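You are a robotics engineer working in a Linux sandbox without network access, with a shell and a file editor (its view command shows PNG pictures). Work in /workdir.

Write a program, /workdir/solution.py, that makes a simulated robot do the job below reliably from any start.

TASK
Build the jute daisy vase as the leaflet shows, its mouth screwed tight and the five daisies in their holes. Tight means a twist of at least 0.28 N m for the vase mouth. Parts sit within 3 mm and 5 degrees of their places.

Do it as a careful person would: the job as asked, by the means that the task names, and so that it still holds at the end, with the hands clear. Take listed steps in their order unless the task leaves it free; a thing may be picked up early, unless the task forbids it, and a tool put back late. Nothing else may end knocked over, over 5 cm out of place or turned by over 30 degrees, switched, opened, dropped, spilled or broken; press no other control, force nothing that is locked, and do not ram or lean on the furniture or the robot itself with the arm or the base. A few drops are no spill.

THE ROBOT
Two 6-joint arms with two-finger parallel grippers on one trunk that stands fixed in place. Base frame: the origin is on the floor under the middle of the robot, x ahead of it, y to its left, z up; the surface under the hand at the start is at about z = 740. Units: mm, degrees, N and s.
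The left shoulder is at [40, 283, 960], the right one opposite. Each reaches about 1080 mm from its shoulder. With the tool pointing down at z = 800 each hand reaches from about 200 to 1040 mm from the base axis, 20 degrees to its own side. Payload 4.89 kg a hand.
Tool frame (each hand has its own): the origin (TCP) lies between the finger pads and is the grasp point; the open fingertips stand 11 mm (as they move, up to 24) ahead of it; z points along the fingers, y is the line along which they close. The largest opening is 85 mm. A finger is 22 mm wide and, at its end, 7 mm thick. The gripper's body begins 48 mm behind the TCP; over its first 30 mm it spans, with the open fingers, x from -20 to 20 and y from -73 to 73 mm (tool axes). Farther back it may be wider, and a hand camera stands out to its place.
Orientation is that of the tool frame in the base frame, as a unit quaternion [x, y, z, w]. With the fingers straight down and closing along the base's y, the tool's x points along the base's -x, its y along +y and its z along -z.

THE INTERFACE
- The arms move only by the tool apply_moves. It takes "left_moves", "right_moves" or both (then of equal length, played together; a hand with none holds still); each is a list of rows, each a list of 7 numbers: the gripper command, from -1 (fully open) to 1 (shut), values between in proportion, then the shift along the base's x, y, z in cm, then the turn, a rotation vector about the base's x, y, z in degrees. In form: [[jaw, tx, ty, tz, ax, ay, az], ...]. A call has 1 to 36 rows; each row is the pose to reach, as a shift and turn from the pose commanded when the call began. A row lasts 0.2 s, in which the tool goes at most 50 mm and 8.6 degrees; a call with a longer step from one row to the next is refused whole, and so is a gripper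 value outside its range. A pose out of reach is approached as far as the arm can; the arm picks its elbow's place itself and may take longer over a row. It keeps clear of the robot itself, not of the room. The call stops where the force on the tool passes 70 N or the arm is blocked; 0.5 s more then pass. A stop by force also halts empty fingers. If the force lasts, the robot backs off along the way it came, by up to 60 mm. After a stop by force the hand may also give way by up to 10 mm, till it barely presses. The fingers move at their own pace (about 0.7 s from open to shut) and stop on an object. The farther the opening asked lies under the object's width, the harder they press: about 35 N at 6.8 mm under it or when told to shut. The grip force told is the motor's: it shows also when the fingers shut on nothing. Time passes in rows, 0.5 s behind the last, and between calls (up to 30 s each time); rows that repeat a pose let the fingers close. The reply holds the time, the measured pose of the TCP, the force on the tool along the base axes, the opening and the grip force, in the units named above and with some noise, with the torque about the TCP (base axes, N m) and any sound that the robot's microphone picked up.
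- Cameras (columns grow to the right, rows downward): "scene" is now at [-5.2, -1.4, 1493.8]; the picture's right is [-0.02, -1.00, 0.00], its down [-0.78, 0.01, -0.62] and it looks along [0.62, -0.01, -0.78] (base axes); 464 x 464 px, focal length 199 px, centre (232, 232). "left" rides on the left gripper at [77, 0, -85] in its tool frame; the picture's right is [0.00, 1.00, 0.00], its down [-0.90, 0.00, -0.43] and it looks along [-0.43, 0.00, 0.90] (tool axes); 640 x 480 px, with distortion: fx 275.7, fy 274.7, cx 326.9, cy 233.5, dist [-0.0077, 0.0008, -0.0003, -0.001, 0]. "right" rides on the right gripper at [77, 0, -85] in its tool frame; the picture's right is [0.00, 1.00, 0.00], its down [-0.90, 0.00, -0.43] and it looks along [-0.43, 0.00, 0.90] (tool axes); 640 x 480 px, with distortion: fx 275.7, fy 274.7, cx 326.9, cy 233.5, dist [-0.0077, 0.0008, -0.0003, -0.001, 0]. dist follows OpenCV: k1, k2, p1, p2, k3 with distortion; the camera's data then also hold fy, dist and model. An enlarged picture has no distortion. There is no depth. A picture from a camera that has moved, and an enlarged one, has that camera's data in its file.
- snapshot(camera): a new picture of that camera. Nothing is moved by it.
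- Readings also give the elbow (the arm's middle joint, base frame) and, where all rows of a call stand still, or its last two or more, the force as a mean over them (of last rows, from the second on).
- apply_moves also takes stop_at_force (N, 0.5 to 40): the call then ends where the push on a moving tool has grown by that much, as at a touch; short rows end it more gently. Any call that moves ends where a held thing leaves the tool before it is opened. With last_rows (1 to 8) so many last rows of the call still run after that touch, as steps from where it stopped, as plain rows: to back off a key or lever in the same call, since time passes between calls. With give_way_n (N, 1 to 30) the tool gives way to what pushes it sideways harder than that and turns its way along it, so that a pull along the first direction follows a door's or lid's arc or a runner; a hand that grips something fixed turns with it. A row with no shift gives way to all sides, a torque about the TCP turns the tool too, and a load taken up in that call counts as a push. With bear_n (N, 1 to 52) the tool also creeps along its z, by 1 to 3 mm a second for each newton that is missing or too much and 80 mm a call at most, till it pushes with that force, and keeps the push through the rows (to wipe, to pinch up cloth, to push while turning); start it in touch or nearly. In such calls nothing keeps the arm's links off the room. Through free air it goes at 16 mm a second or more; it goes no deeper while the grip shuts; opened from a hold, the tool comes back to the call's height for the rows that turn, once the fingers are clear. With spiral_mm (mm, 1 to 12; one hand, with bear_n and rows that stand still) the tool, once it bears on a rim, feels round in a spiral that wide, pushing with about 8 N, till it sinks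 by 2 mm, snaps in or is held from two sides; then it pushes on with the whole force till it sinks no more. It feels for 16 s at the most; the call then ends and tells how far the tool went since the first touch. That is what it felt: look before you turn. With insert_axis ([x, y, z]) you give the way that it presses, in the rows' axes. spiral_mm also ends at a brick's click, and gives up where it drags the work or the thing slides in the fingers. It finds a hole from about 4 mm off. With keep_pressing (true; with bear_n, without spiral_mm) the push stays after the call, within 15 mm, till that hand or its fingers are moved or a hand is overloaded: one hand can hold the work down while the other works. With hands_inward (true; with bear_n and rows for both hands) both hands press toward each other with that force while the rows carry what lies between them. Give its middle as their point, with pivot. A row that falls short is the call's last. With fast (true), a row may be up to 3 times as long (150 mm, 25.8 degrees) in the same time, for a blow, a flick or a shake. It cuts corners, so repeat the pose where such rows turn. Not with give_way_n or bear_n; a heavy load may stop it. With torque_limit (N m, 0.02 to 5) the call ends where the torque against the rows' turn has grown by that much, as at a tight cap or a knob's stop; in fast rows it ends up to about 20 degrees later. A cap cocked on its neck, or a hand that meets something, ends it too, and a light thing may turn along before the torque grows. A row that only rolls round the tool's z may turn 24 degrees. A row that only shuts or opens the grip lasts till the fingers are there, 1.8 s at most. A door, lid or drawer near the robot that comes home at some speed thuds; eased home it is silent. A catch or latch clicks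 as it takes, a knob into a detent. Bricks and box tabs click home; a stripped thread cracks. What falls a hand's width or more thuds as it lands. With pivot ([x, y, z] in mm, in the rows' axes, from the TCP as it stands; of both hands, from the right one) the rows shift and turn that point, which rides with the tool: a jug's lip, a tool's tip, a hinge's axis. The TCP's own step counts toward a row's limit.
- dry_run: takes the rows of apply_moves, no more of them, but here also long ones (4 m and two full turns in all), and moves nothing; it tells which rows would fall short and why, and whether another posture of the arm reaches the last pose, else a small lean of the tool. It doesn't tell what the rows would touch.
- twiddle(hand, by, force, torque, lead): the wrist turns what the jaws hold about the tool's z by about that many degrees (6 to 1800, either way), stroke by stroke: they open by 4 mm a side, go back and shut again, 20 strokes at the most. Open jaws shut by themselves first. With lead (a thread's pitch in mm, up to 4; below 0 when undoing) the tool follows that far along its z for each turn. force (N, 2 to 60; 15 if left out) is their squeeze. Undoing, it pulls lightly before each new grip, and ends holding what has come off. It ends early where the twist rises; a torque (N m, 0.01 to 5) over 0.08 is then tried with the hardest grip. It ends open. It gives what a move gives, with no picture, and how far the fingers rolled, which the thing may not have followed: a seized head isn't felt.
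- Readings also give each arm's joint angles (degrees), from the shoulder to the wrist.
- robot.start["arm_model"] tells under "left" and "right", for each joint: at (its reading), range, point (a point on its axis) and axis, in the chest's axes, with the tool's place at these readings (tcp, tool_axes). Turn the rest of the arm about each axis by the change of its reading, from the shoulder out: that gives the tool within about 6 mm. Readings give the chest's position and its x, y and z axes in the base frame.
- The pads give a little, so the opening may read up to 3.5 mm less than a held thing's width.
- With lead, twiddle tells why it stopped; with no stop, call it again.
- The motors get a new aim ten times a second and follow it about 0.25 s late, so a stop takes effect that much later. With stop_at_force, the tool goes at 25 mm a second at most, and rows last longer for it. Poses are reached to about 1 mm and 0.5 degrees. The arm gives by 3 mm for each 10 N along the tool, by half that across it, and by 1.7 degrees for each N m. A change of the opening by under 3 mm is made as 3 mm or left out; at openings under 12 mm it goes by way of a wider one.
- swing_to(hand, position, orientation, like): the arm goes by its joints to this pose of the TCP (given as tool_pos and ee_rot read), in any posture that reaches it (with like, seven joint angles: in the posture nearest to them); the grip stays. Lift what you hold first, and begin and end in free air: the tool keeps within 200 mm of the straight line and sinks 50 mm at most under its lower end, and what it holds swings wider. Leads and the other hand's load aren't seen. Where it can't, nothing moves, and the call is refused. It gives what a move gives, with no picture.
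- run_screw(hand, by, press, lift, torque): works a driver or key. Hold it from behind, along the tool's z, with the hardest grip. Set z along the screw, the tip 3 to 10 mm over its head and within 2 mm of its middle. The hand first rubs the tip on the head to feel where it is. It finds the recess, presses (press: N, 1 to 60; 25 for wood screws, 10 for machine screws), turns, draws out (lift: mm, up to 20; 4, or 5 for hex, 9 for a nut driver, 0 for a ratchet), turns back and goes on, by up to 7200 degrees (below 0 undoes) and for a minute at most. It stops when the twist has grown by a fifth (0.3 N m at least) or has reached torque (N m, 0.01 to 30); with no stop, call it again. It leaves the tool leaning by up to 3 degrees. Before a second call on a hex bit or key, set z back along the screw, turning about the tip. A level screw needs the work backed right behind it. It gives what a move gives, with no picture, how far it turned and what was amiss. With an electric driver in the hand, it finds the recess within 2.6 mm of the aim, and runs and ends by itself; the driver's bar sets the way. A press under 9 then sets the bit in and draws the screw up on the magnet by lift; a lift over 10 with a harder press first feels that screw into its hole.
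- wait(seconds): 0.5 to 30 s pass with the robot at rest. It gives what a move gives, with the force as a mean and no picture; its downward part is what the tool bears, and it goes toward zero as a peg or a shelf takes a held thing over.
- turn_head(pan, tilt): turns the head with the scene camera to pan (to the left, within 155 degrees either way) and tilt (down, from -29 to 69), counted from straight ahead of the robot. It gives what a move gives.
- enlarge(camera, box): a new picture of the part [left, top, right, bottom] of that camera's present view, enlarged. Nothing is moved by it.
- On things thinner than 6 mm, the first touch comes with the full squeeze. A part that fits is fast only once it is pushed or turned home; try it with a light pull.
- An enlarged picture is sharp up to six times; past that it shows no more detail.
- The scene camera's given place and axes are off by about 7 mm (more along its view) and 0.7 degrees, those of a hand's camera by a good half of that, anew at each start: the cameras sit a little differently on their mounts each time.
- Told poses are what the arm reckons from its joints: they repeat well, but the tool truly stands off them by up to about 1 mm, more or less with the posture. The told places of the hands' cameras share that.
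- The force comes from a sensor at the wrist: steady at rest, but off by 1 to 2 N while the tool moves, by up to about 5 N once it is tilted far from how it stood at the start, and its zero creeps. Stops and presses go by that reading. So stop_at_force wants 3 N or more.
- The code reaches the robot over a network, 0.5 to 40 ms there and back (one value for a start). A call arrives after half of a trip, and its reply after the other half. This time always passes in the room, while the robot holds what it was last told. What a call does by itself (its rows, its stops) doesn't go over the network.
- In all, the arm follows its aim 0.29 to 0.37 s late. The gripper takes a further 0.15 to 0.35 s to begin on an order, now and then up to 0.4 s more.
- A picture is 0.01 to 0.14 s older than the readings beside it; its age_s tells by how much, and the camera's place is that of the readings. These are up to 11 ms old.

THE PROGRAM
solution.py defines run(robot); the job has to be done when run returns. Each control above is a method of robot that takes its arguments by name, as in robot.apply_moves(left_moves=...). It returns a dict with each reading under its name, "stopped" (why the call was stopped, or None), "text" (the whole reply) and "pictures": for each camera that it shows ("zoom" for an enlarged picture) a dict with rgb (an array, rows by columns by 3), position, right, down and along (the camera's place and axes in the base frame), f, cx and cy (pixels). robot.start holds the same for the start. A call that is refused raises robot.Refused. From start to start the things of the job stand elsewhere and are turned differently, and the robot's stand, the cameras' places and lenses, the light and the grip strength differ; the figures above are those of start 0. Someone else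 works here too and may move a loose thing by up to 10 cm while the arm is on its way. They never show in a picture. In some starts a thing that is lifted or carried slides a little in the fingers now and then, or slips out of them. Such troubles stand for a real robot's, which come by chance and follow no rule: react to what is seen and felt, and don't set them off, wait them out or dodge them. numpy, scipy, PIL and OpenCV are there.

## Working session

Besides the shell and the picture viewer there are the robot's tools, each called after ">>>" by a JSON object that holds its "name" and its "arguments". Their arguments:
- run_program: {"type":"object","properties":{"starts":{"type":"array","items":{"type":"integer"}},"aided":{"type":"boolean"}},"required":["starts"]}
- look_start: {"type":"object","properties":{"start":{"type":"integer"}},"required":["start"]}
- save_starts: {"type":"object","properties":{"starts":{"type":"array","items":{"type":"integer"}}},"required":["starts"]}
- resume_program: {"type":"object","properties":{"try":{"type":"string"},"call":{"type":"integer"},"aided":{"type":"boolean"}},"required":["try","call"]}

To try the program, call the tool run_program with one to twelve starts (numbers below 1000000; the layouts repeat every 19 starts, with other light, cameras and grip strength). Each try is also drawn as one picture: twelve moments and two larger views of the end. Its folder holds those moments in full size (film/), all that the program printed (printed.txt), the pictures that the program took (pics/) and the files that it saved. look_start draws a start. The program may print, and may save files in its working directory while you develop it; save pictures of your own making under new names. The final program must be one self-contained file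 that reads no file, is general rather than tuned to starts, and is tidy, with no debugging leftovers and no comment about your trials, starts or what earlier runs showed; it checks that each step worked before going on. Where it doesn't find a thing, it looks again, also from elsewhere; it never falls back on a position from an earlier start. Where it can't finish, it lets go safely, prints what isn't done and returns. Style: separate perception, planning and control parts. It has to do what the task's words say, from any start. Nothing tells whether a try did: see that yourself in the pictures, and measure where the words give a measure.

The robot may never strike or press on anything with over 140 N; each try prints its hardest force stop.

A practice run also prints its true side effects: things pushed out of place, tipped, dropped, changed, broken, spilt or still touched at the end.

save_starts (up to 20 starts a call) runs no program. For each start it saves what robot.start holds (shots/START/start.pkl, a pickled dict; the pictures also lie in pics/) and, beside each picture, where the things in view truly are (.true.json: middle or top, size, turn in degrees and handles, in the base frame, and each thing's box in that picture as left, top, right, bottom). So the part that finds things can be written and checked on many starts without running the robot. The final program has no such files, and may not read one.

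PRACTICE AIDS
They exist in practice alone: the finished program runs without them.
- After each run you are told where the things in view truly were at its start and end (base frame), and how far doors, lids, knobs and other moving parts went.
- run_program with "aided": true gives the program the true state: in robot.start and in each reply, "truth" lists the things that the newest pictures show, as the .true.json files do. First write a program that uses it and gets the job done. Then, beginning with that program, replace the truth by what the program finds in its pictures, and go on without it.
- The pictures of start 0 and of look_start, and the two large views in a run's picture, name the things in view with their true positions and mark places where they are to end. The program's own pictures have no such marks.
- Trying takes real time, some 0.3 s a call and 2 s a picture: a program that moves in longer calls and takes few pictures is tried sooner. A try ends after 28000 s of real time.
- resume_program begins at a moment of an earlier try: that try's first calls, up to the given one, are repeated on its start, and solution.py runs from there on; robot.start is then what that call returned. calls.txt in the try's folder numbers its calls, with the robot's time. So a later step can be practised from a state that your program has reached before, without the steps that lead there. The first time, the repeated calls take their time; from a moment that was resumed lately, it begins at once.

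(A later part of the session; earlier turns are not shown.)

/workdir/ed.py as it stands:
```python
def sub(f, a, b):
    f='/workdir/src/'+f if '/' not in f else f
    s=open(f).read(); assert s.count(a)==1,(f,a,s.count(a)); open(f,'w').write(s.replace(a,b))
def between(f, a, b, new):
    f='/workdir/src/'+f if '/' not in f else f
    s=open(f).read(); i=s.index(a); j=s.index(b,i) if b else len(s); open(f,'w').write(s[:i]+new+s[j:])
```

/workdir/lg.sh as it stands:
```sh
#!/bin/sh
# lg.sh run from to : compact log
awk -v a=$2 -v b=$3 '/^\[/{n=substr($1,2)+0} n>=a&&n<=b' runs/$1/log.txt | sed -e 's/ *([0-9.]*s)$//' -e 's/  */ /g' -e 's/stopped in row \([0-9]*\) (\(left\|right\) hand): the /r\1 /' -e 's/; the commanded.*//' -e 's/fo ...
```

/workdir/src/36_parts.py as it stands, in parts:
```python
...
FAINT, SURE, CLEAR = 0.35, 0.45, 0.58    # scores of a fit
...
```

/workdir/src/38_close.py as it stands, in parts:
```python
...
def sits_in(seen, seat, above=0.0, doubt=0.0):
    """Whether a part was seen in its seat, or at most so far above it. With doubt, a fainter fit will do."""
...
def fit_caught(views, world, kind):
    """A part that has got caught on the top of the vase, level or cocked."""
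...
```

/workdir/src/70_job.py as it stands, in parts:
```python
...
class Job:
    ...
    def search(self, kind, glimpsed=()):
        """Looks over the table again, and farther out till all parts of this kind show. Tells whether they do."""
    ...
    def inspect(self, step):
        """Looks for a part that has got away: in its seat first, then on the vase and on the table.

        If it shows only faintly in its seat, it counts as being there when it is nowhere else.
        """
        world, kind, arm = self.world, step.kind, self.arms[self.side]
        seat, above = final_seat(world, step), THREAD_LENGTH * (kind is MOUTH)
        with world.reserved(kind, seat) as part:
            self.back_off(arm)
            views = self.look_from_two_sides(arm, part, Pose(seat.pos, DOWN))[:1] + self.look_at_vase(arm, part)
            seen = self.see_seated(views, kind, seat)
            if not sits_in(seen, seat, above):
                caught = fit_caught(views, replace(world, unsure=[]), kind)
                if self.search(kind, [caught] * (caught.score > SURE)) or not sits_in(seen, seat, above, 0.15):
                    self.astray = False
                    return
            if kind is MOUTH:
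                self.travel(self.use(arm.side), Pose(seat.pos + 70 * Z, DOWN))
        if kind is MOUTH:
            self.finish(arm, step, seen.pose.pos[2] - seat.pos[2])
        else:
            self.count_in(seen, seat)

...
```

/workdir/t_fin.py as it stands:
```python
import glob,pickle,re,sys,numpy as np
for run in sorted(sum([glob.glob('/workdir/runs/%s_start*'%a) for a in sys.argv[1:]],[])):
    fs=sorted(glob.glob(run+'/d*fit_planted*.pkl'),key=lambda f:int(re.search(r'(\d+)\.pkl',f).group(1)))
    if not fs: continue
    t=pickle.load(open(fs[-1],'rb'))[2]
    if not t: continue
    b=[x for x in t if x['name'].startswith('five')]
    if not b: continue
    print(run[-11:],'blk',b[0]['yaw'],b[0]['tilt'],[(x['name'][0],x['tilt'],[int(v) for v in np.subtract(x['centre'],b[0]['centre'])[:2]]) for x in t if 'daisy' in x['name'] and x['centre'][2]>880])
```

>>> {"name": "run_program", "arguments": {"starts": [14,300,301,302,303,304,305,306,307,308,309,310], "aided": true}}

```text
start 14: the program ran to its end; ended at 636 s after 388 calls; force stops 0; side effects: none; picture: runs/044_start14/film.png
truly, at the start (base frame, mm): green wound ring middle [681.0, 135.0, 758.0], turned -155.0 degrees; cream wound ring middle [819.0, 86.0, 758.0], turned -101.0 degrees; red wound ring middle [694.0, 255.0, 758.0], turned 145.0 degrees; beige wound ring middle [825.0, -16.0, 758.0], turned 8.0 degrees; purple wound ring middle [801.0, 258.0, 758.0], turned -23.0 degrees; five-hole stem block middle [629.0, -146.0, 762.0], turned -115.0 degrees; short twine daisy middle [725.0, -350.0, 763.0], turned -147.0 degrees; short twine daisy middle [779.0, -149.0, 780.0], turned -90.0 degrees; middling twine daisy middle [723.0, -140.0, 758.0], turned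 -39.0 degrees; middling twine daisy middle [830.0, -379.0, 753.0], turned -13.0 degrees; tall twine daisy middle [779.0, -245.0, 803.0], turned -90.0 degrees; vase mouth middle [635.0, -34.0, 764.0], turned -84.0 degrees; vase foot middle [725.0, -45.0, 812.0], turned -90.0 degrees
truly, at the end (base frame, mm): green wound ring middle [725.0, -45.0, 774.0], turned -167.0 degrees; cream wound ring middle [725.0, -44.0, 793.0], turned -118.0 degrees; red wound ring middle [726.0, -45.0, 812.0], turned 119.0 degrees; beige wound ring middle [725.0, -45.0, 831.0], turned 0.0 degrees; purple wound ring middle [726.0, -45.0, 850.0], turned -55.0 degrees; five-hole stem block middle [725.0, -45.0, 889.0], turned -90.0 degrees; short twine daisy middle [725.0, -64.0, 908.0], turned 178.0 degrees; short twine daisy middle [725.0, -25.0, 908.0], turned 171.0 degrees; middling twine daisy middle [706.0, -43.0, 919.0], turned 163.0 degrees; middling twine daisy middle [746.0, -43.0, 919.0], turned 169.0 degrees; tall twine daisy middle [724.0, -46.0, 931.0], turned -37.0 degrees; vase mouth middle [725.0, -45.0, 875.0], turned -155.0 degrees
[196] The mouth is tight: it bore 0.83 N m.
[387] The vase is built.

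start 300: the program ran to its end; ended at 742 s after 463 calls; force stops 0; side effects: none; picture: runs/044_start300/film.png
truly, at the start (base frame, mm): green wound ring middle [616.0, 108.0, 758.0], turned 1.0 degrees; cream wound ring middle [824.0, 82.0, 758.0], turned 15.0 degrees; red wound ring middle [604.0, 293.0, 756.0], turned 91.0 degrees; beige wound ring middle [765.0, 255.0, 758.0], turned -90.0 degrees; purple wound ring middle [792.0, 326.0, 758.0], turned -124.0 degrees; five-hole stem block middle [661.0, -192.0, 762.0], turned 93.0 degrees; short twine daisy middle [706.0, -288.0, 753.0], turned -6.0 degrees; short twine daisy middle [780.0, -50.0, 779.0], turned -90.0 degrees; middling twine daisy middle [833.0, -61.0, 753.0], turned 136.0 degrees; middling twine daisy middle [783.0, -285.0, 753.0], turned -53.0 degrees; tall twine daisy middle [751.0, -157.0, 774.0], turned -116.0 degrees; vase mouth middle [682.0, -42.0, 764.0], turned 169.0 degrees; vase foot middle [725.0, 55.0, 812.0], turned -90.0 degrees; project board middle [725.0, 55.0, 756.0], turned -90.0 degrees
truly, at the end (base frame, mm): green wound ring middle [725.0, 54.0, 774.0], turned -10.0 degrees; cream wound ring middle [726.0, 55.0, 793.0], turned 10.0 degrees; red wound ring middle [725.0, 55.0, 812.0], turned 63.0 degrees; beige wound ring middle [724.0, 56.0, 831.0], turned -118.0 degrees; purple wound ring middle [725.0, 55.0, 850.0], turned -161.0 degrees; five-hole stem block middle [725.0, 55.0, 889.0], turned 92.0 degrees; short twine daisy middle [726.0, 35.0, 908.0], turned -53.0 degrees; short twine daisy middle [724.0, 74.0, 908.0], turned -8.0 degrees; middling twine daisy middle [706.0, 54.0, 919.0], turned 171.0 degrees; middling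 twine daisy middle [746.0, 54.0, 919.0], turned 167.0 degrees; tall twine daisy middle [725.0, 52.0, 931.0], turned 113.0 degrees; vase mouth middle [725.0, 55.0, 875.0], turned 106.0 degrees
[130] purple ring: it has been moved; looking again.
[231] The mouth is tight: it bore 0.85 N m.
[387] tall pink daisy: it slipped out of the fingers; looking again.
[462] The vase is built.

start 301: the program ran to its end; ended at 577 s after 332 calls; force stops 0; side effects: none; picture: runs/044_start301/film.png
truly, at the start (base frame, mm): green wound ring middle [677.0, 307.0, 758.0], turned 123.0 degrees; cream wound ring middle [679.0, 92.0, 758.0], turned -102.0 degrees; red wound ring middle [585.0, 275.0, 758.0], turned -90.0 degrees; beige wound ring middle [665.0, 205.0, 758.0], turned -90.0 degrees; purple wound ring middle [530.0, 123.0, 758.0], turned 110.0 degrees; five-hole stem block middle [569.0, -175.0, 762.0], turned 84.0 degrees; short twine daisy middle [734.0, -285.0, 754.0], turned 147.0 degrees; short twine daisy middle [734.0, -20.0, 754.0], turned 60.0 degrees; middling twine daisy middle [667.0, -74.0, 758.0], turned 134.0 degrees; middling twine daisy middle [662.0, -336.0, 753.0], turned 45.0 degrees; tall twine daisy middle [740.0, -128.0, 757.0], turned -159.0 degrees; vase mouth middle [551.0, -89.0, 764.0], turned -176.0 degrees; vase foot middle [625.0, 5.0, 812.0], turned -90.0 degrees; project board middle [625.0, 5.0, 756.0], turned -90.0 degrees; vase leaflet middle [909.0, 93.0, 873.0], turned -96.0 degrees
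truly, at the end (base frame, mm): green wound ring middle [626.0, 6.0, 774.0], turned 92.0 degrees; cream wound ring middle [625.0, 6.0, 793.0], turned -117.0 degrees; red wound ring middle [625.0, 6.0, 812.0], turned -124.0 degrees; beige wound ring middle [625.0, 6.0, 831.0], turned -123.0 degrees; purple wound ring middle [625.0, 6.0, 850.0], turned 83.0 degrees; five-hole stem block middle [625.0, 5.0, 889.0], turned 90.0 degrees; short twine daisy middle [625.0, 24.0, 908.0], turned 6.0 degrees; short twine daisy middle [624.0, -13.0, 908.0], turned 158.0 degrees; middling twine daisy middle [483.0, -10.0, 753.0], turned -35.0 degrees; middling twine daisy middle [643.0, 7.0, 919.0], turned 165.0 degrees; tall twine daisy middle [736.0, -130.0, 757.0], turned -161.0 degrees; vase mouth middle [625.0, 5.0, 875.0], turned 120.0 degrees; vase foot middle [625.0, 5.0, 812.0], turned -91.0 degrees; project board middle [625.0, 5.0, 756.0], turned -90.0 degrees; vase leaflet middle [909.0, 93.0, 873.0], turned -96.0 degrees
[199] The mouth is tight: it bore 0.89 N m.
[325] middling white daisy: it slipped out of the fingers; looking again.
[332] Traceback (most recent call last):
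  File "solution.py", line 2394, in run
    try: _run(r)
         ~~~~^^^
  File "solution.py", line 2289, in run
    job.build()
    ~~~~~~~~~^^
  File "solution.py", line 2265, in build
    self.recover(step)
    ~~~~~~~~~~~~^^^^^^
  File "solution.py", line 2249, in recover
    self.inspect(step)
    ~~~~~~~~~~~~^^^^^^
  File "solution.py", line 2225, in inspect
    if self.search(kind, [caught] * (caught.score > SURE)) or not sits_in(seen, seat, above, 0.15):
                         ~~~~~~~~~^~~~~~~~~~~~~~~~~~~~~~~
TypeError: can't multiply sequence by non-int of type 'numpy.bool'

start 302: the program ran to its end; ended at 703 s after 435 calls; force stops 0; side effects: none; picture: runs/044_start302/film.png
truly, at the start (base frame, mm): green wound ring middle [648.0, 350.0, 758.0], turned -29.0 degrees; cream wound ring middle [764.0, 263.0, 758.0], turned -15.0 degrees; red wound ring middle [731.0, 481.0, 758.0], turned -90.0 degrees; beige wound ring middle [765.0, 355.0, 758.0], turned -90.0 degrees; purple wound ring middle [645.0, 267.0, 758.0], turned -168.0 degrees; five-hole stem block middle [637.0, -100.0, 762.0], turned -12.0 degrees; short twine daisy middle [743.0, -233.0, 749.0], turned -119.0 degrees; short twine daisy middle [825.0, -22.0, 764.0], turned -14.0 degrees; middling twine daisy middle [810.0, 99.0, 758.0], turned -171.0 degrees; middling twine daisy middle [748.0, -108.0, 758.0], turned -180.0 degrees; tall twine daisy middle [731.0, -43.0, 761.0], turned 178.0 degrees; vase mouth middle [675.0, 40.0, 764.0], turned -90.0 degrees; vase foot middle [725.0, 155.0, 812.0], turned -90.0 degrees; project board middle [725.0, 155.0, 756.0], turned -90.0 degrees
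truly, at the end (base frame, mm): green wound ring middle [725.0, 155.0, 774.0], turned -52.0 degrees; cream wound ring middle [725.0, 155.0, 793.0], turned -32.0 degrees; red wound ring middle [724.0, 155.0, 812.0], turned -128.0 degrees; beige wound ring middle [725.0, 155.0, 831.0], turned -120.0 degrees; purple wound ring middle [725.0, 155.0, 850.0], turned 169.0 degrees; five-hole stem block middle [724.0, 155.0, 889.0], turned 0.0 degrees; short twine daisy middle [725.0, 175.0, 908.0], turned 163.0 degrees; short twine daisy middle [724.0, 135.0, 908.0], turned -149.0 degrees; middling twine daisy middle [745.0, 156.0, 919.0], turned -39.0 degrees; middling twine daisy middle [705.0, 154.0, 919.0], turned 20.0 degrees; tall twine daisy middle [723.0, 153.0, 931.0], turned 19.0 degrees; vase mouth middle [725.0, 155.0, 875.0], turned -160.0 degrees
[216] The mouth is tight: it bore 0.91 N m.
[434] The vase is built.

start 303: the program ran to its end; ended at 789 s after 459 calls; force stops 0; side effects: none; picture: runs/044_start303/film.png
truly, at the start (base frame, mm): green wound ring middle [743.0, 142.0, 758.0], turned 25.0 degrees; cream wound ring middle [876.0, 218.0, 758.0], turned 92.0 degrees; red wound ring middle [675.0, 273.0, 758.0], turned 123.0 degrees; beige wound ring middle [865.0, 89.0, 758.0], turned 86.0 degrees; purple wound ring middle [684.0, 24.0, 758.0], turned 73.0 degrees; five-hole stem block middle [739.0, -145.0, 762.0], turned 148.0 degrees; short twine daisy middle [873.0, -261.0, 764.0], turned -169.0 degrees; short twine daisy middle [875.0, 15.0, 756.0], turned 36.0 degrees; middling twine daisy middle [898.0, -66.0, 754.0], turned -65.0 degrees; middling twine daisy middle [667.0, -200.0, 754.0], turned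 101.0 degrees; tall twine daisy middle [799.0, -43.0, 761.0], turned 128.0 degrees; vase mouth middle [725.0, -60.0, 764.0], turned -90.0 degrees; vase foot middle [775.0, 55.0, 812.0], turned -90.0 degrees; project board middle [775.0, 55.0, 756.0], turned -90.0 degrees
truly, at the end (base frame, mm): green wound ring middle [775.0, 56.0, 774.0], turned 24.0 degrees; cream wound ring middle [775.0, 55.0, 793.0], turned 81.0 degrees; red wound ring middle [775.0, 56.0, 812.0], turned 102.0 degrees; beige wound ring middle [775.0, 56.0, 831.0], turned 134.0 degrees; purple wound ring middle [774.0, 56.0, 850.0], turned 67.0 degrees; five-hole stem block middle [775.0, 56.0, 889.0], turned 91.0 degrees; short twine daisy middle [775.0, 37.0, 908.0], turned 166.0 degrees; short twine daisy middle [774.0, 75.0, 908.0], turned 155.0 degrees; middling twine daisy middle [754.0, 57.0, 919.0], turned 138.0 degrees; middling twine daisy middle [796.0, 55.0, 919.0], turned 166.0 degrees; tall twine daisy middle [775.0, 58.0, 931.0], turned 167.0 degrees; vase mouth middle [775.0, 55.0, 875.0], turned 91.0 degrees
[207] The mouth is tight: it bore 1.02 N m.
[458] The vase is built.

start 304: the program ran to its end; ended at 823 s after 489 calls; force stops 0; side effects: none; picture: runs/044_start304/film.png
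truly, at the start (base frame, mm): green wound ring middle [570.0, 66.0, 758.0], turned -9.0 degrees; cream wound ring middle [702.0, 185.0, 758.0], turned 89.0 degrees; red wound ring middle [595.0, 287.0, 758.0], turned -134.0 degrees; beige wound ring middle [769.0, 263.0, 758.0], turned -133.0 degrees; purple wound ring middle [750.0, 343.0, 758.0], turned -89.0 degrees; five-hole stem block middle [570.0, -192.0, 762.0], turned -164.0 degrees; short twine daisy middle [743.0, -329.0, 749.0], turned 133.0 degrees; short twine daisy middle [771.0, 28.0, 764.0], turned -154.0 degrees; middling twine daisy middle [764.0, -63.0, 788.0], turned -104.0 degrees; middling twine daisy middle [697.0, -205.0, 758.0], turned 3.0 degrees; tall twine daisy middle [729.0, -146.0, 803.0], turned -90.0 degrees; vase mouth middle [579.0, -42.0, 764.0], turned 10.0 degrees; vase foot middle [675.0, 55.0, 812.0], turned -90.0 degrees; vase leaflet middle [942.0, 172.0, 873.0], turned -94.0 degrees; project board middle [675.0, 55.0, 756.0], turned -90.0 degrees
truly, at the end (base frame, mm): green wound ring middle [675.0, 55.0, 774.0], turned -15.0 degrees; cream wound ring middle [674.0, 55.0, 793.0], turned 82.0 degrees; red wound ring middle [674.0, 55.0, 812.0], turned -164.0 degrees; beige wound ring middle [674.0, 55.0, 831.0], turned -165.0 degrees; purple wound ring middle [676.0, 55.0, 850.0], turned -125.0 degrees; five-hole stem block middle [675.0, 55.0, 889.0], turned -180.0 degrees; short twine daisy middle [674.0, 36.0, 908.0], turned -102.0 degrees; short twine daisy middle [674.0, 74.0, 908.0], turned 30.0 degrees; middling twine daisy middle [657.0, 53.0, 919.0], turned 44.0 degrees; middling twine daisy middle [695.0, 53.0, 919.0], turned -35.0 degrees; tall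 twine daisy middle [675.0, 57.0, 931.0], turned -179.0 degrees; vase mouth middle [675.0, 55.0, 875.0], turned -52.0 degrees
[215] The mouth is tight: it bore 1.12 N m.
[288] short red daisy: it is not where it was; looking again.
[488] The vase is built.

start 305: the program ran to its end; ended at 681 s after 406 calls; force stops 0; side effects: none; picture: runs/044_start305/film.png
truly, at the start (base frame, mm): green wound ring middle [641.0, 265.0, 758.0], turned 101.0 degrees; cream wound ring middle [813.0, 134.0, 758.0], turned -165.0 degrees; red wound ring middle [783.0, 366.0, 758.0], turned -129.0 degrees; beige wound ring middle [765.0, 255.0, 758.0], turned -90.0 degrees; purple wound ring middle [742.0, 448.0, 749.0], turned -175.0 degrees; five-hole stem block middle [667.0, -188.0, 762.0], turned -23.0 degrees; short twine daisy middle [636.0, 27.0, 764.0], turned -21.0 degrees; short twine daisy middle [743.0, -92.0, 764.0], turned 175.0 degrees; middling twine daisy middle [843.0, 200.0, 753.0], turned 161.0 degrees; middling twine daisy middle [791.0, -330.0, 749.0], turned 178.0 degrees; tall twine daisy middle [868.0, -72.0, 757.0], turned -132.0 degrees; vase mouth middle [675.0, -60.0, 764.0], turned -90.0 degrees; vase foot middle [725.0, 55.0, 812.0], turned -90.0 degrees; project board middle [725.0, 55.0, 756.0], turned -90.0 degrees
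truly, at the end (base frame, mm): green wound ring middle [725.0, 55.0, 774.0], turned 82.0 degrees; cream wound ring middle [725.0, 54.0, 793.0], turned -167.0 degrees; red wound ring middle [725.0, 55.0, 812.0], turned -150.0 degrees; beige wound ring middle [725.0, 56.0, 831.0], turned -112.0 degrees; purple wound ring middle [725.0, 56.0, 850.0], turned 154.0 degrees; five-hole stem block middle [725.0, 55.0, 889.0], turned -1.0 degrees; short twine daisy middle [725.0, 74.0, 908.0], turned 164.0 degrees; short twine daisy middle [725.0, 36.0, 908.0], turned 168.0 degrees; middling twine daisy middle [707.0, 54.0, 919.0], turned 44.0 degrees; middling twine daisy middle [743.0, 56.0, 919.0], turned 178.0 degrees; tall twine daisy middle [725.0, 53.0, 931.0], turned -92.0 degrees; vase mouth middle [725.0, 55.0, 875.0], turned 178.0 degrees
[199] The mouth is tight: it bore 0.78 N m.
[405] The vase is built.

start 306: the program ran to its end; ended at 667 s after 432 calls; force stops 0; side effects: none; picture: runs/044_start306/film.png
truly, at the start (base frame, mm): green wound ring middle [674.0, 236.0, 758.0], turned -16.0 degrees; cream wound ring middle [875.0, 95.0, 758.0], turned 83.0 degrees; red wound ring middle [747.0, 358.0, 758.0], turned -23.0 degrees; beige wound ring middle [775.0, 245.0, 758.0], turned -170.0 degrees; purple wound ring middle [725.0, 165.0, 758.0], turned -90.0 degrees; five-hole stem block middle [675.0, 88.0, 762.0], turned 49.0 degrees; short twine daisy middle [732.0, -45.0, 764.0], turned 26.0 degrees; short twine daisy middle [860.0, 172.0, 764.0], turned 151.0 degrees; middling twine daisy middle [770.0, -122.0, 758.0], turned -169.0 degrees; middling twine daisy middle [863.0, -312.0, 753.0], turned 166.0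 degrees; tall twine daisy middle [921.0, -127.0, 752.0], turned -36.0 degrees; vase mouth middle [794.0, -285.0, 761.0], turned -2.0 degrees; vase foot middle [775.0, 55.0, 812.0], turned -90.0 degrees; project board middle [775.0, 55.0, 756.0], turned -90.0 degrees
truly, at the end (base frame, mm): green wound ring middle [774.0, 55.0, 774.0], turned -28.0 degrees; cream wound ring middle [774.0, 55.0, 793.0], turned 71.0 degrees; red wound ring middle [775.0, 56.0, 812.0], turned -50.0 degrees; beige wound ring middle [775.0, 55.0, 831.0], turned 172.0 degrees; purple wound ring middle [775.0, 55.0, 850.0], turned -115.0 degrees; five-hole stem block middle [774.0, 55.0, 889.0], turned 0.0 degrees; short twine daisy middle [774.0, 36.0, 908.0], turned 158.0 degrees; short twine daisy middle [775.0, 74.0, 908.0], turned 6.0 degrees; middling twine daisy middle [795.0, 56.0, 919.0], turned -168.0 degrees; middling twine daisy middle [755.0, 57.0, 919.0], turned -50.0 degrees; tall twine daisy middle [775.0, 56.0, 931.0], turned -6.0 degrees; vase mouth middle [775.0, 55.0, 875.0], turned -34.0 degrees
truly, parts that move: light switch rocker turns from -7 (shut) to 7 (open) degrees: 7 at the start, 7 to 7 on the way, 7 at the end
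[223] The mouth is tight: it bore 1.18 N m.
[338] middling white daisy: it is not where it was; looking again.
[431] The vase is built.

start 307: the program ran to its end; ended at 867 s after 508 calls; force stops 0; side effects: none; picture: runs/044_start307/film.png
truly, at the start (base frame, mm): green wound ring middle [524.0, 130.0, 758.0], turned 75.0 degrees; cream wound ring middle [608.0, -154.0, 758.0], turned 27.0 degrees; red wound ring middle [633.0, 239.0, 758.0], turned -136.0 degrees; beige wound ring middle [665.0, 155.0, 758.0], turned -90.0 degrees; purple wound ring middle [718.0, 228.0, 758.0], turned 88.0 degrees; five-hole stem block middle [616.0, -281.0, 762.0], turned -68.0 degrees; short twine daisy middle [543.0, -238.0, 764.0], turned 95.0 degrees; short twine daisy middle [768.0, -17.0, 749.0], turned -85.0 degrees; middling twine daisy middle [768.0, -90.0, 779.0], turned -102.0 degrees; middling twine daisy middle [709.0, -398.0, 749.0], turned 72.0 degrees; tall twine daisy middle [729.0, -94.0, 761.0], turned -171.0 degrees; vase mouth middle [619.0, -433.0, 755.0], turned -71.0 degrees; vase foot middle [625.0, -45.0, 812.0], turned -90.0 degrees; project board middle [625.0, -45.0, 756.0], turned -90.0 degrees; vase leaflet middle [899.0, -63.0, 873.0], turned -95.0 degrees
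truly, at the end (base frame, mm): green wound ring middle [626.0, -44.0, 774.0], turned 50.0 degrees; cream wound ring middle [626.0, -44.0, 793.0], turned 31.0 degrees; red wound ring middle [625.0, -44.0, 812.0], turned -165.0 degrees; beige wound ring middle [625.0, -44.0, 831.0], turned -112.0 degrees; purple wound ring middle [625.0, -45.0, 850.0], turned 49.0 degrees; five-hole stem block middle [625.0, -44.0, 889.0], turned 1.0 degrees; short twine daisy middle [626.0, -25.0, 908.0], turned 167.0 degrees; short twine daisy middle [627.0, -64.0, 908.0], turned 33.0 degrees; middling twine daisy middle [606.0, -46.0, 919.0], turned -175.0 degrees; middling twine daisy middle [646.0, -42.0, 919.0], turned -176.0 degrees; tall twine daisy middle [625.0, -46.0, 931.0], turned 3.0 degrees; vase mouth middle [625.0, -45.0, 875.0], turned -103.0 degrees
[80] red ring: it has been moved; looking again.
[254] The mouth is tight: it bore 0.78 N m.
[385] middling white daisy: it is not where it was; looking again.
[507] The vase is built.

start 308: the program ran to its end; ended at 504 s after 260 calls; force stops 0; side effects: none; picture: runs/044_start308/film.png
truly, at the start (base frame, mm): green wound ring middle [660.0, 381.0, 758.0], turned -33.0 degrees; cream wound ring middle [720.0, 201.0, 758.0], turned 122.0 degrees; red wound ring middle [547.0, 319.0, 758.0], turned -69.0 degrees; beige wound ring middle [665.0, 305.0, 758.0], turned -90.0 degrees; purple wound ring middle [538.0, 172.0, 758.0], turned -121.0 degrees; five-hole stem block middle [617.0, -251.0, 757.0], turned -102.0 degrees; short twine daisy middle [737.0, -193.0, 754.0], turned 127.0 degrees; short twine daisy middle [771.0, 221.0, 768.0], turned -101.0 degrees; middling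 twine daisy middle [698.0, -280.0, 749.0], turned -85.0 degrees; tall twine daisy middle [623.0, -18.0, 761.0], turned 19.0 degrees; vase mouth middle [555.0, 1.0, 764.0], turned 115.0 degrees; vase foot middle [625.0, 105.0, 812.0], turned -90.0 degrees; project board middle [625.0, 105.0, 756.0], turned -90.0 degrees
truly, at the end (base frame, mm): green wound ring middle [625.0, 105.0, 774.0], turned -62.0 degrees; cream wound ring middle [626.0, 105.0, 793.0], turned 98.0 degrees; red wound ring middle [625.0, 106.0, 812.0], turned -96.0 degrees; beige wound ring middle [625.0, 106.0, 831.0], turned -116.0 degrees; purple wound ring middle [625.0, 105.0, 850.0], turned -140.0 degrees; five-hole stem block middle [609.0, -112.0, 762.0], turned 56.0 degrees; short twine daisy middle [737.0, -193.0, 754.0], turned 127.0 degrees; short twine daisy middle [771.0, 221.0, 768.0], turned -101.0 degrees; middling twine daisy middle [759.0, 28.0, 753.0], turned -137.0 degrees; middling twine daisy middle [698.0, -280.0, 749.0], turned -85.0 degrees; tall twine daisy middle [623.0, -18.0, 761.0], turned 19.0 degrees; vase mouth middle [625.0, 105.0, 875.0], turned 53.0 degrees; vase foot middle [625.0, 105.0, 812.0], turned -91.0 degrees; project board middle [625.0, 105.0, 756.0], turned -90.0 degrees; vase leaflet middle [907.0, 67.0, 873.0], turned -95.0 degrees
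[211] The mouth is tight: it bore 0.80 N m.
[222] stem block: it has been moved; looking again.
[253] stem block: it slipped out of the fingers; looking again.
[260] Traceback (most recent call last):
  File "solution.py", line 2394, in run
    try: _run(r)
         ~~~~^^^
  File "solution.py", line 2289, in run
    job.build()
    ~~~~~~~~~^^
  File "solution.py", line 2265, in build
    self.recover(step)
    ~~~~~~~~~~~~^^^^^^
  File "solution.py", line 2249, in recover
    self.inspect(step)
    ~~~~~~~~~~~~^^^^^^
  File "solution.py", line 2225, in inspect
    if self.search(kind, [caught] * (caught.score > SURE)) or not sits_in(seen, seat, above, 0.15):
                         ~~~~~~~~~^~~~~~~~~~~~~~~~~~~~~~~
TypeError: can't multiply sequence by non-int of type 'numpy.bool'

start 309: the program ran to its end; ended at 674 s after 430 calls; force stops 0; side effects: none; picture: runs/044_start309/film.png
truly, at the start (base frame, mm): green wound ring middle [734.0, 354.0, 758.0], turned -56.0 degrees; cream wound ring middle [866.0, 245.0, 758.0], turned 167.0 degrees; red wound ring middle [868.0, 388.0, 758.0], turned -5.0 degrees; beige wound ring middle [867.0, 122.0, 758.0], turned 41.0 degrees; purple wound ring middle [749.0, 212.0, 758.0], turned 171.0 degrees; five-hole stem block middle [897.0, -180.0, 759.0], turned 11.0 degrees; short twine daisy middle [671.0, 147.0, 764.0], turned 120.0 degrees; short twine daisy middle [797.0, -100.0, 764.0], turned -170.0 degrees; middling twine daisy middle [870.0, 54.0, 755.0], turned -99.0 degrees; middling twine daisy middle [796.0, -271.0, 749.0], turned 31.0 degrees; tall twine daisy middle [913.0, -92.0, 752.0], turned -38.0 degrees; vase mouth middle [666.0, 17.0, 764.0], turned 63.0 degrees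; vase foot middle [775.0, 105.0, 812.0], turned -90.0 degrees
truly, at the end (base frame, mm): green wound ring middle [775.0, 106.0, 774.0], turned -79.0 degrees; cream wound ring middle [775.0, 106.0, 793.0], turned 150.0 degrees; red wound ring middle [775.0, 106.0, 812.0], turned -34.0 degrees; beige wound ring middle [775.0, 106.0, 831.0], turned 31.0 degrees; purple wound ring middle [775.0, 106.0, 850.0], turned 153.0 degrees; five-hole stem block middle [774.0, 106.0, 889.0], turned 1.0 degrees; short twine daisy middle [773.0, 125.0, 908.0], turned -4.0 degrees; short twine daisy middle [774.0, 85.0, 908.0], turned 15.0 degrees; middling twine daisy middle [755.0, 107.0, 919.0], turned 162.0 degrees; middling twine daisy middle [795.0, 108.0, 919.0], turned -171.0 degrees; tall twine daisy middle [774.0, 107.0, 931.0], turned -12.0 degrees; vase mouth middle [775.0, 105.0, 875.0], turned -12.0 degrees
[208] The mouth is tight: it bore 0.93 N m.
[429] The vase is built.

start 310: the program ran to its end; ended at 668 s after 409 calls; force stops 0; side effects: none; picture: runs/044_start310/film.png
truly, at the start (base frame, mm): green wound ring middle [750.0, 433.0, 758.0], turned 76.0 degrees; cream wound ring middle [710.0, 248.0, 758.0], turned 170.0 degrees; red wound ring middle [570.0, 224.0, 758.0], turned -81.0 degrees; beige wound ring middle [666.0, 338.0, 758.0], turned 12.0 degrees; purple wound ring middle [578.0, 305.0, 758.0], turned 88.0 degrees; five-hole stem block middle [603.0, -93.0, 762.0], turned -83.0 degrees; short twine daisy middle [691.0, -135.0, 764.0], turned -154.0 degrees; short twine daisy middle [693.0, 68.0, 764.0], turned -14.0 degrees; middling twine daisy middle [787.0, 60.0, 754.0], turned -152.0 degrees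; middling twine daisy middle [590.0, 100.0, 758.0], turned -166.0 degrees; tall twine daisy middle [786.0, 185.0, 757.0], turned -19.0 degrees; vase mouth middle [558.0, -15.0, 762.0], turned -90.0 degrees; vase foot middle [675.0, 155.0, 812.0], turned -90.0 degrees; project board middle [675.0, 155.0, 756.0], turned -90.0 degrees
truly, at the end (base frame, mm): green wound ring middle [676.0, 155.0, 774.0], turned 50.0 degrees; cream wound ring middle [674.0, 155.0, 793.0], turned 154.0 degrees; red wound ring middle [675.0, 155.0, 812.0], turned -89.0 degrees; beige wound ring middle [674.0, 155.0, 831.0], turned -17.0 degrees; purple wound ring middle [675.0, 155.0, 850.0], turned 64.0 degrees; five-hole stem block middle [675.0, 154.0, 889.0], turned -90.0 degrees; short twine daisy middle [674.0, 134.0, 908.0], turned 165.0 degrees; short twine daisy middle [674.0, 172.0, 908.0], turned -11.0 degrees; middling twine daisy middle [655.0, 153.0, 919.0], turned 11.0 degrees; middling twine daisy middle [695.0, 155.0, 919.0], turned -13.0 degrees; tall twine daisy middle [676.0, 153.0, 931.0], turned -6.0 degrees; vase mouth middle [675.0, 155.0, 875.0], turned -145.0 degrees
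[201] The mouth is tight: it bore 0.85 N m.
[408] The vase is built.
```

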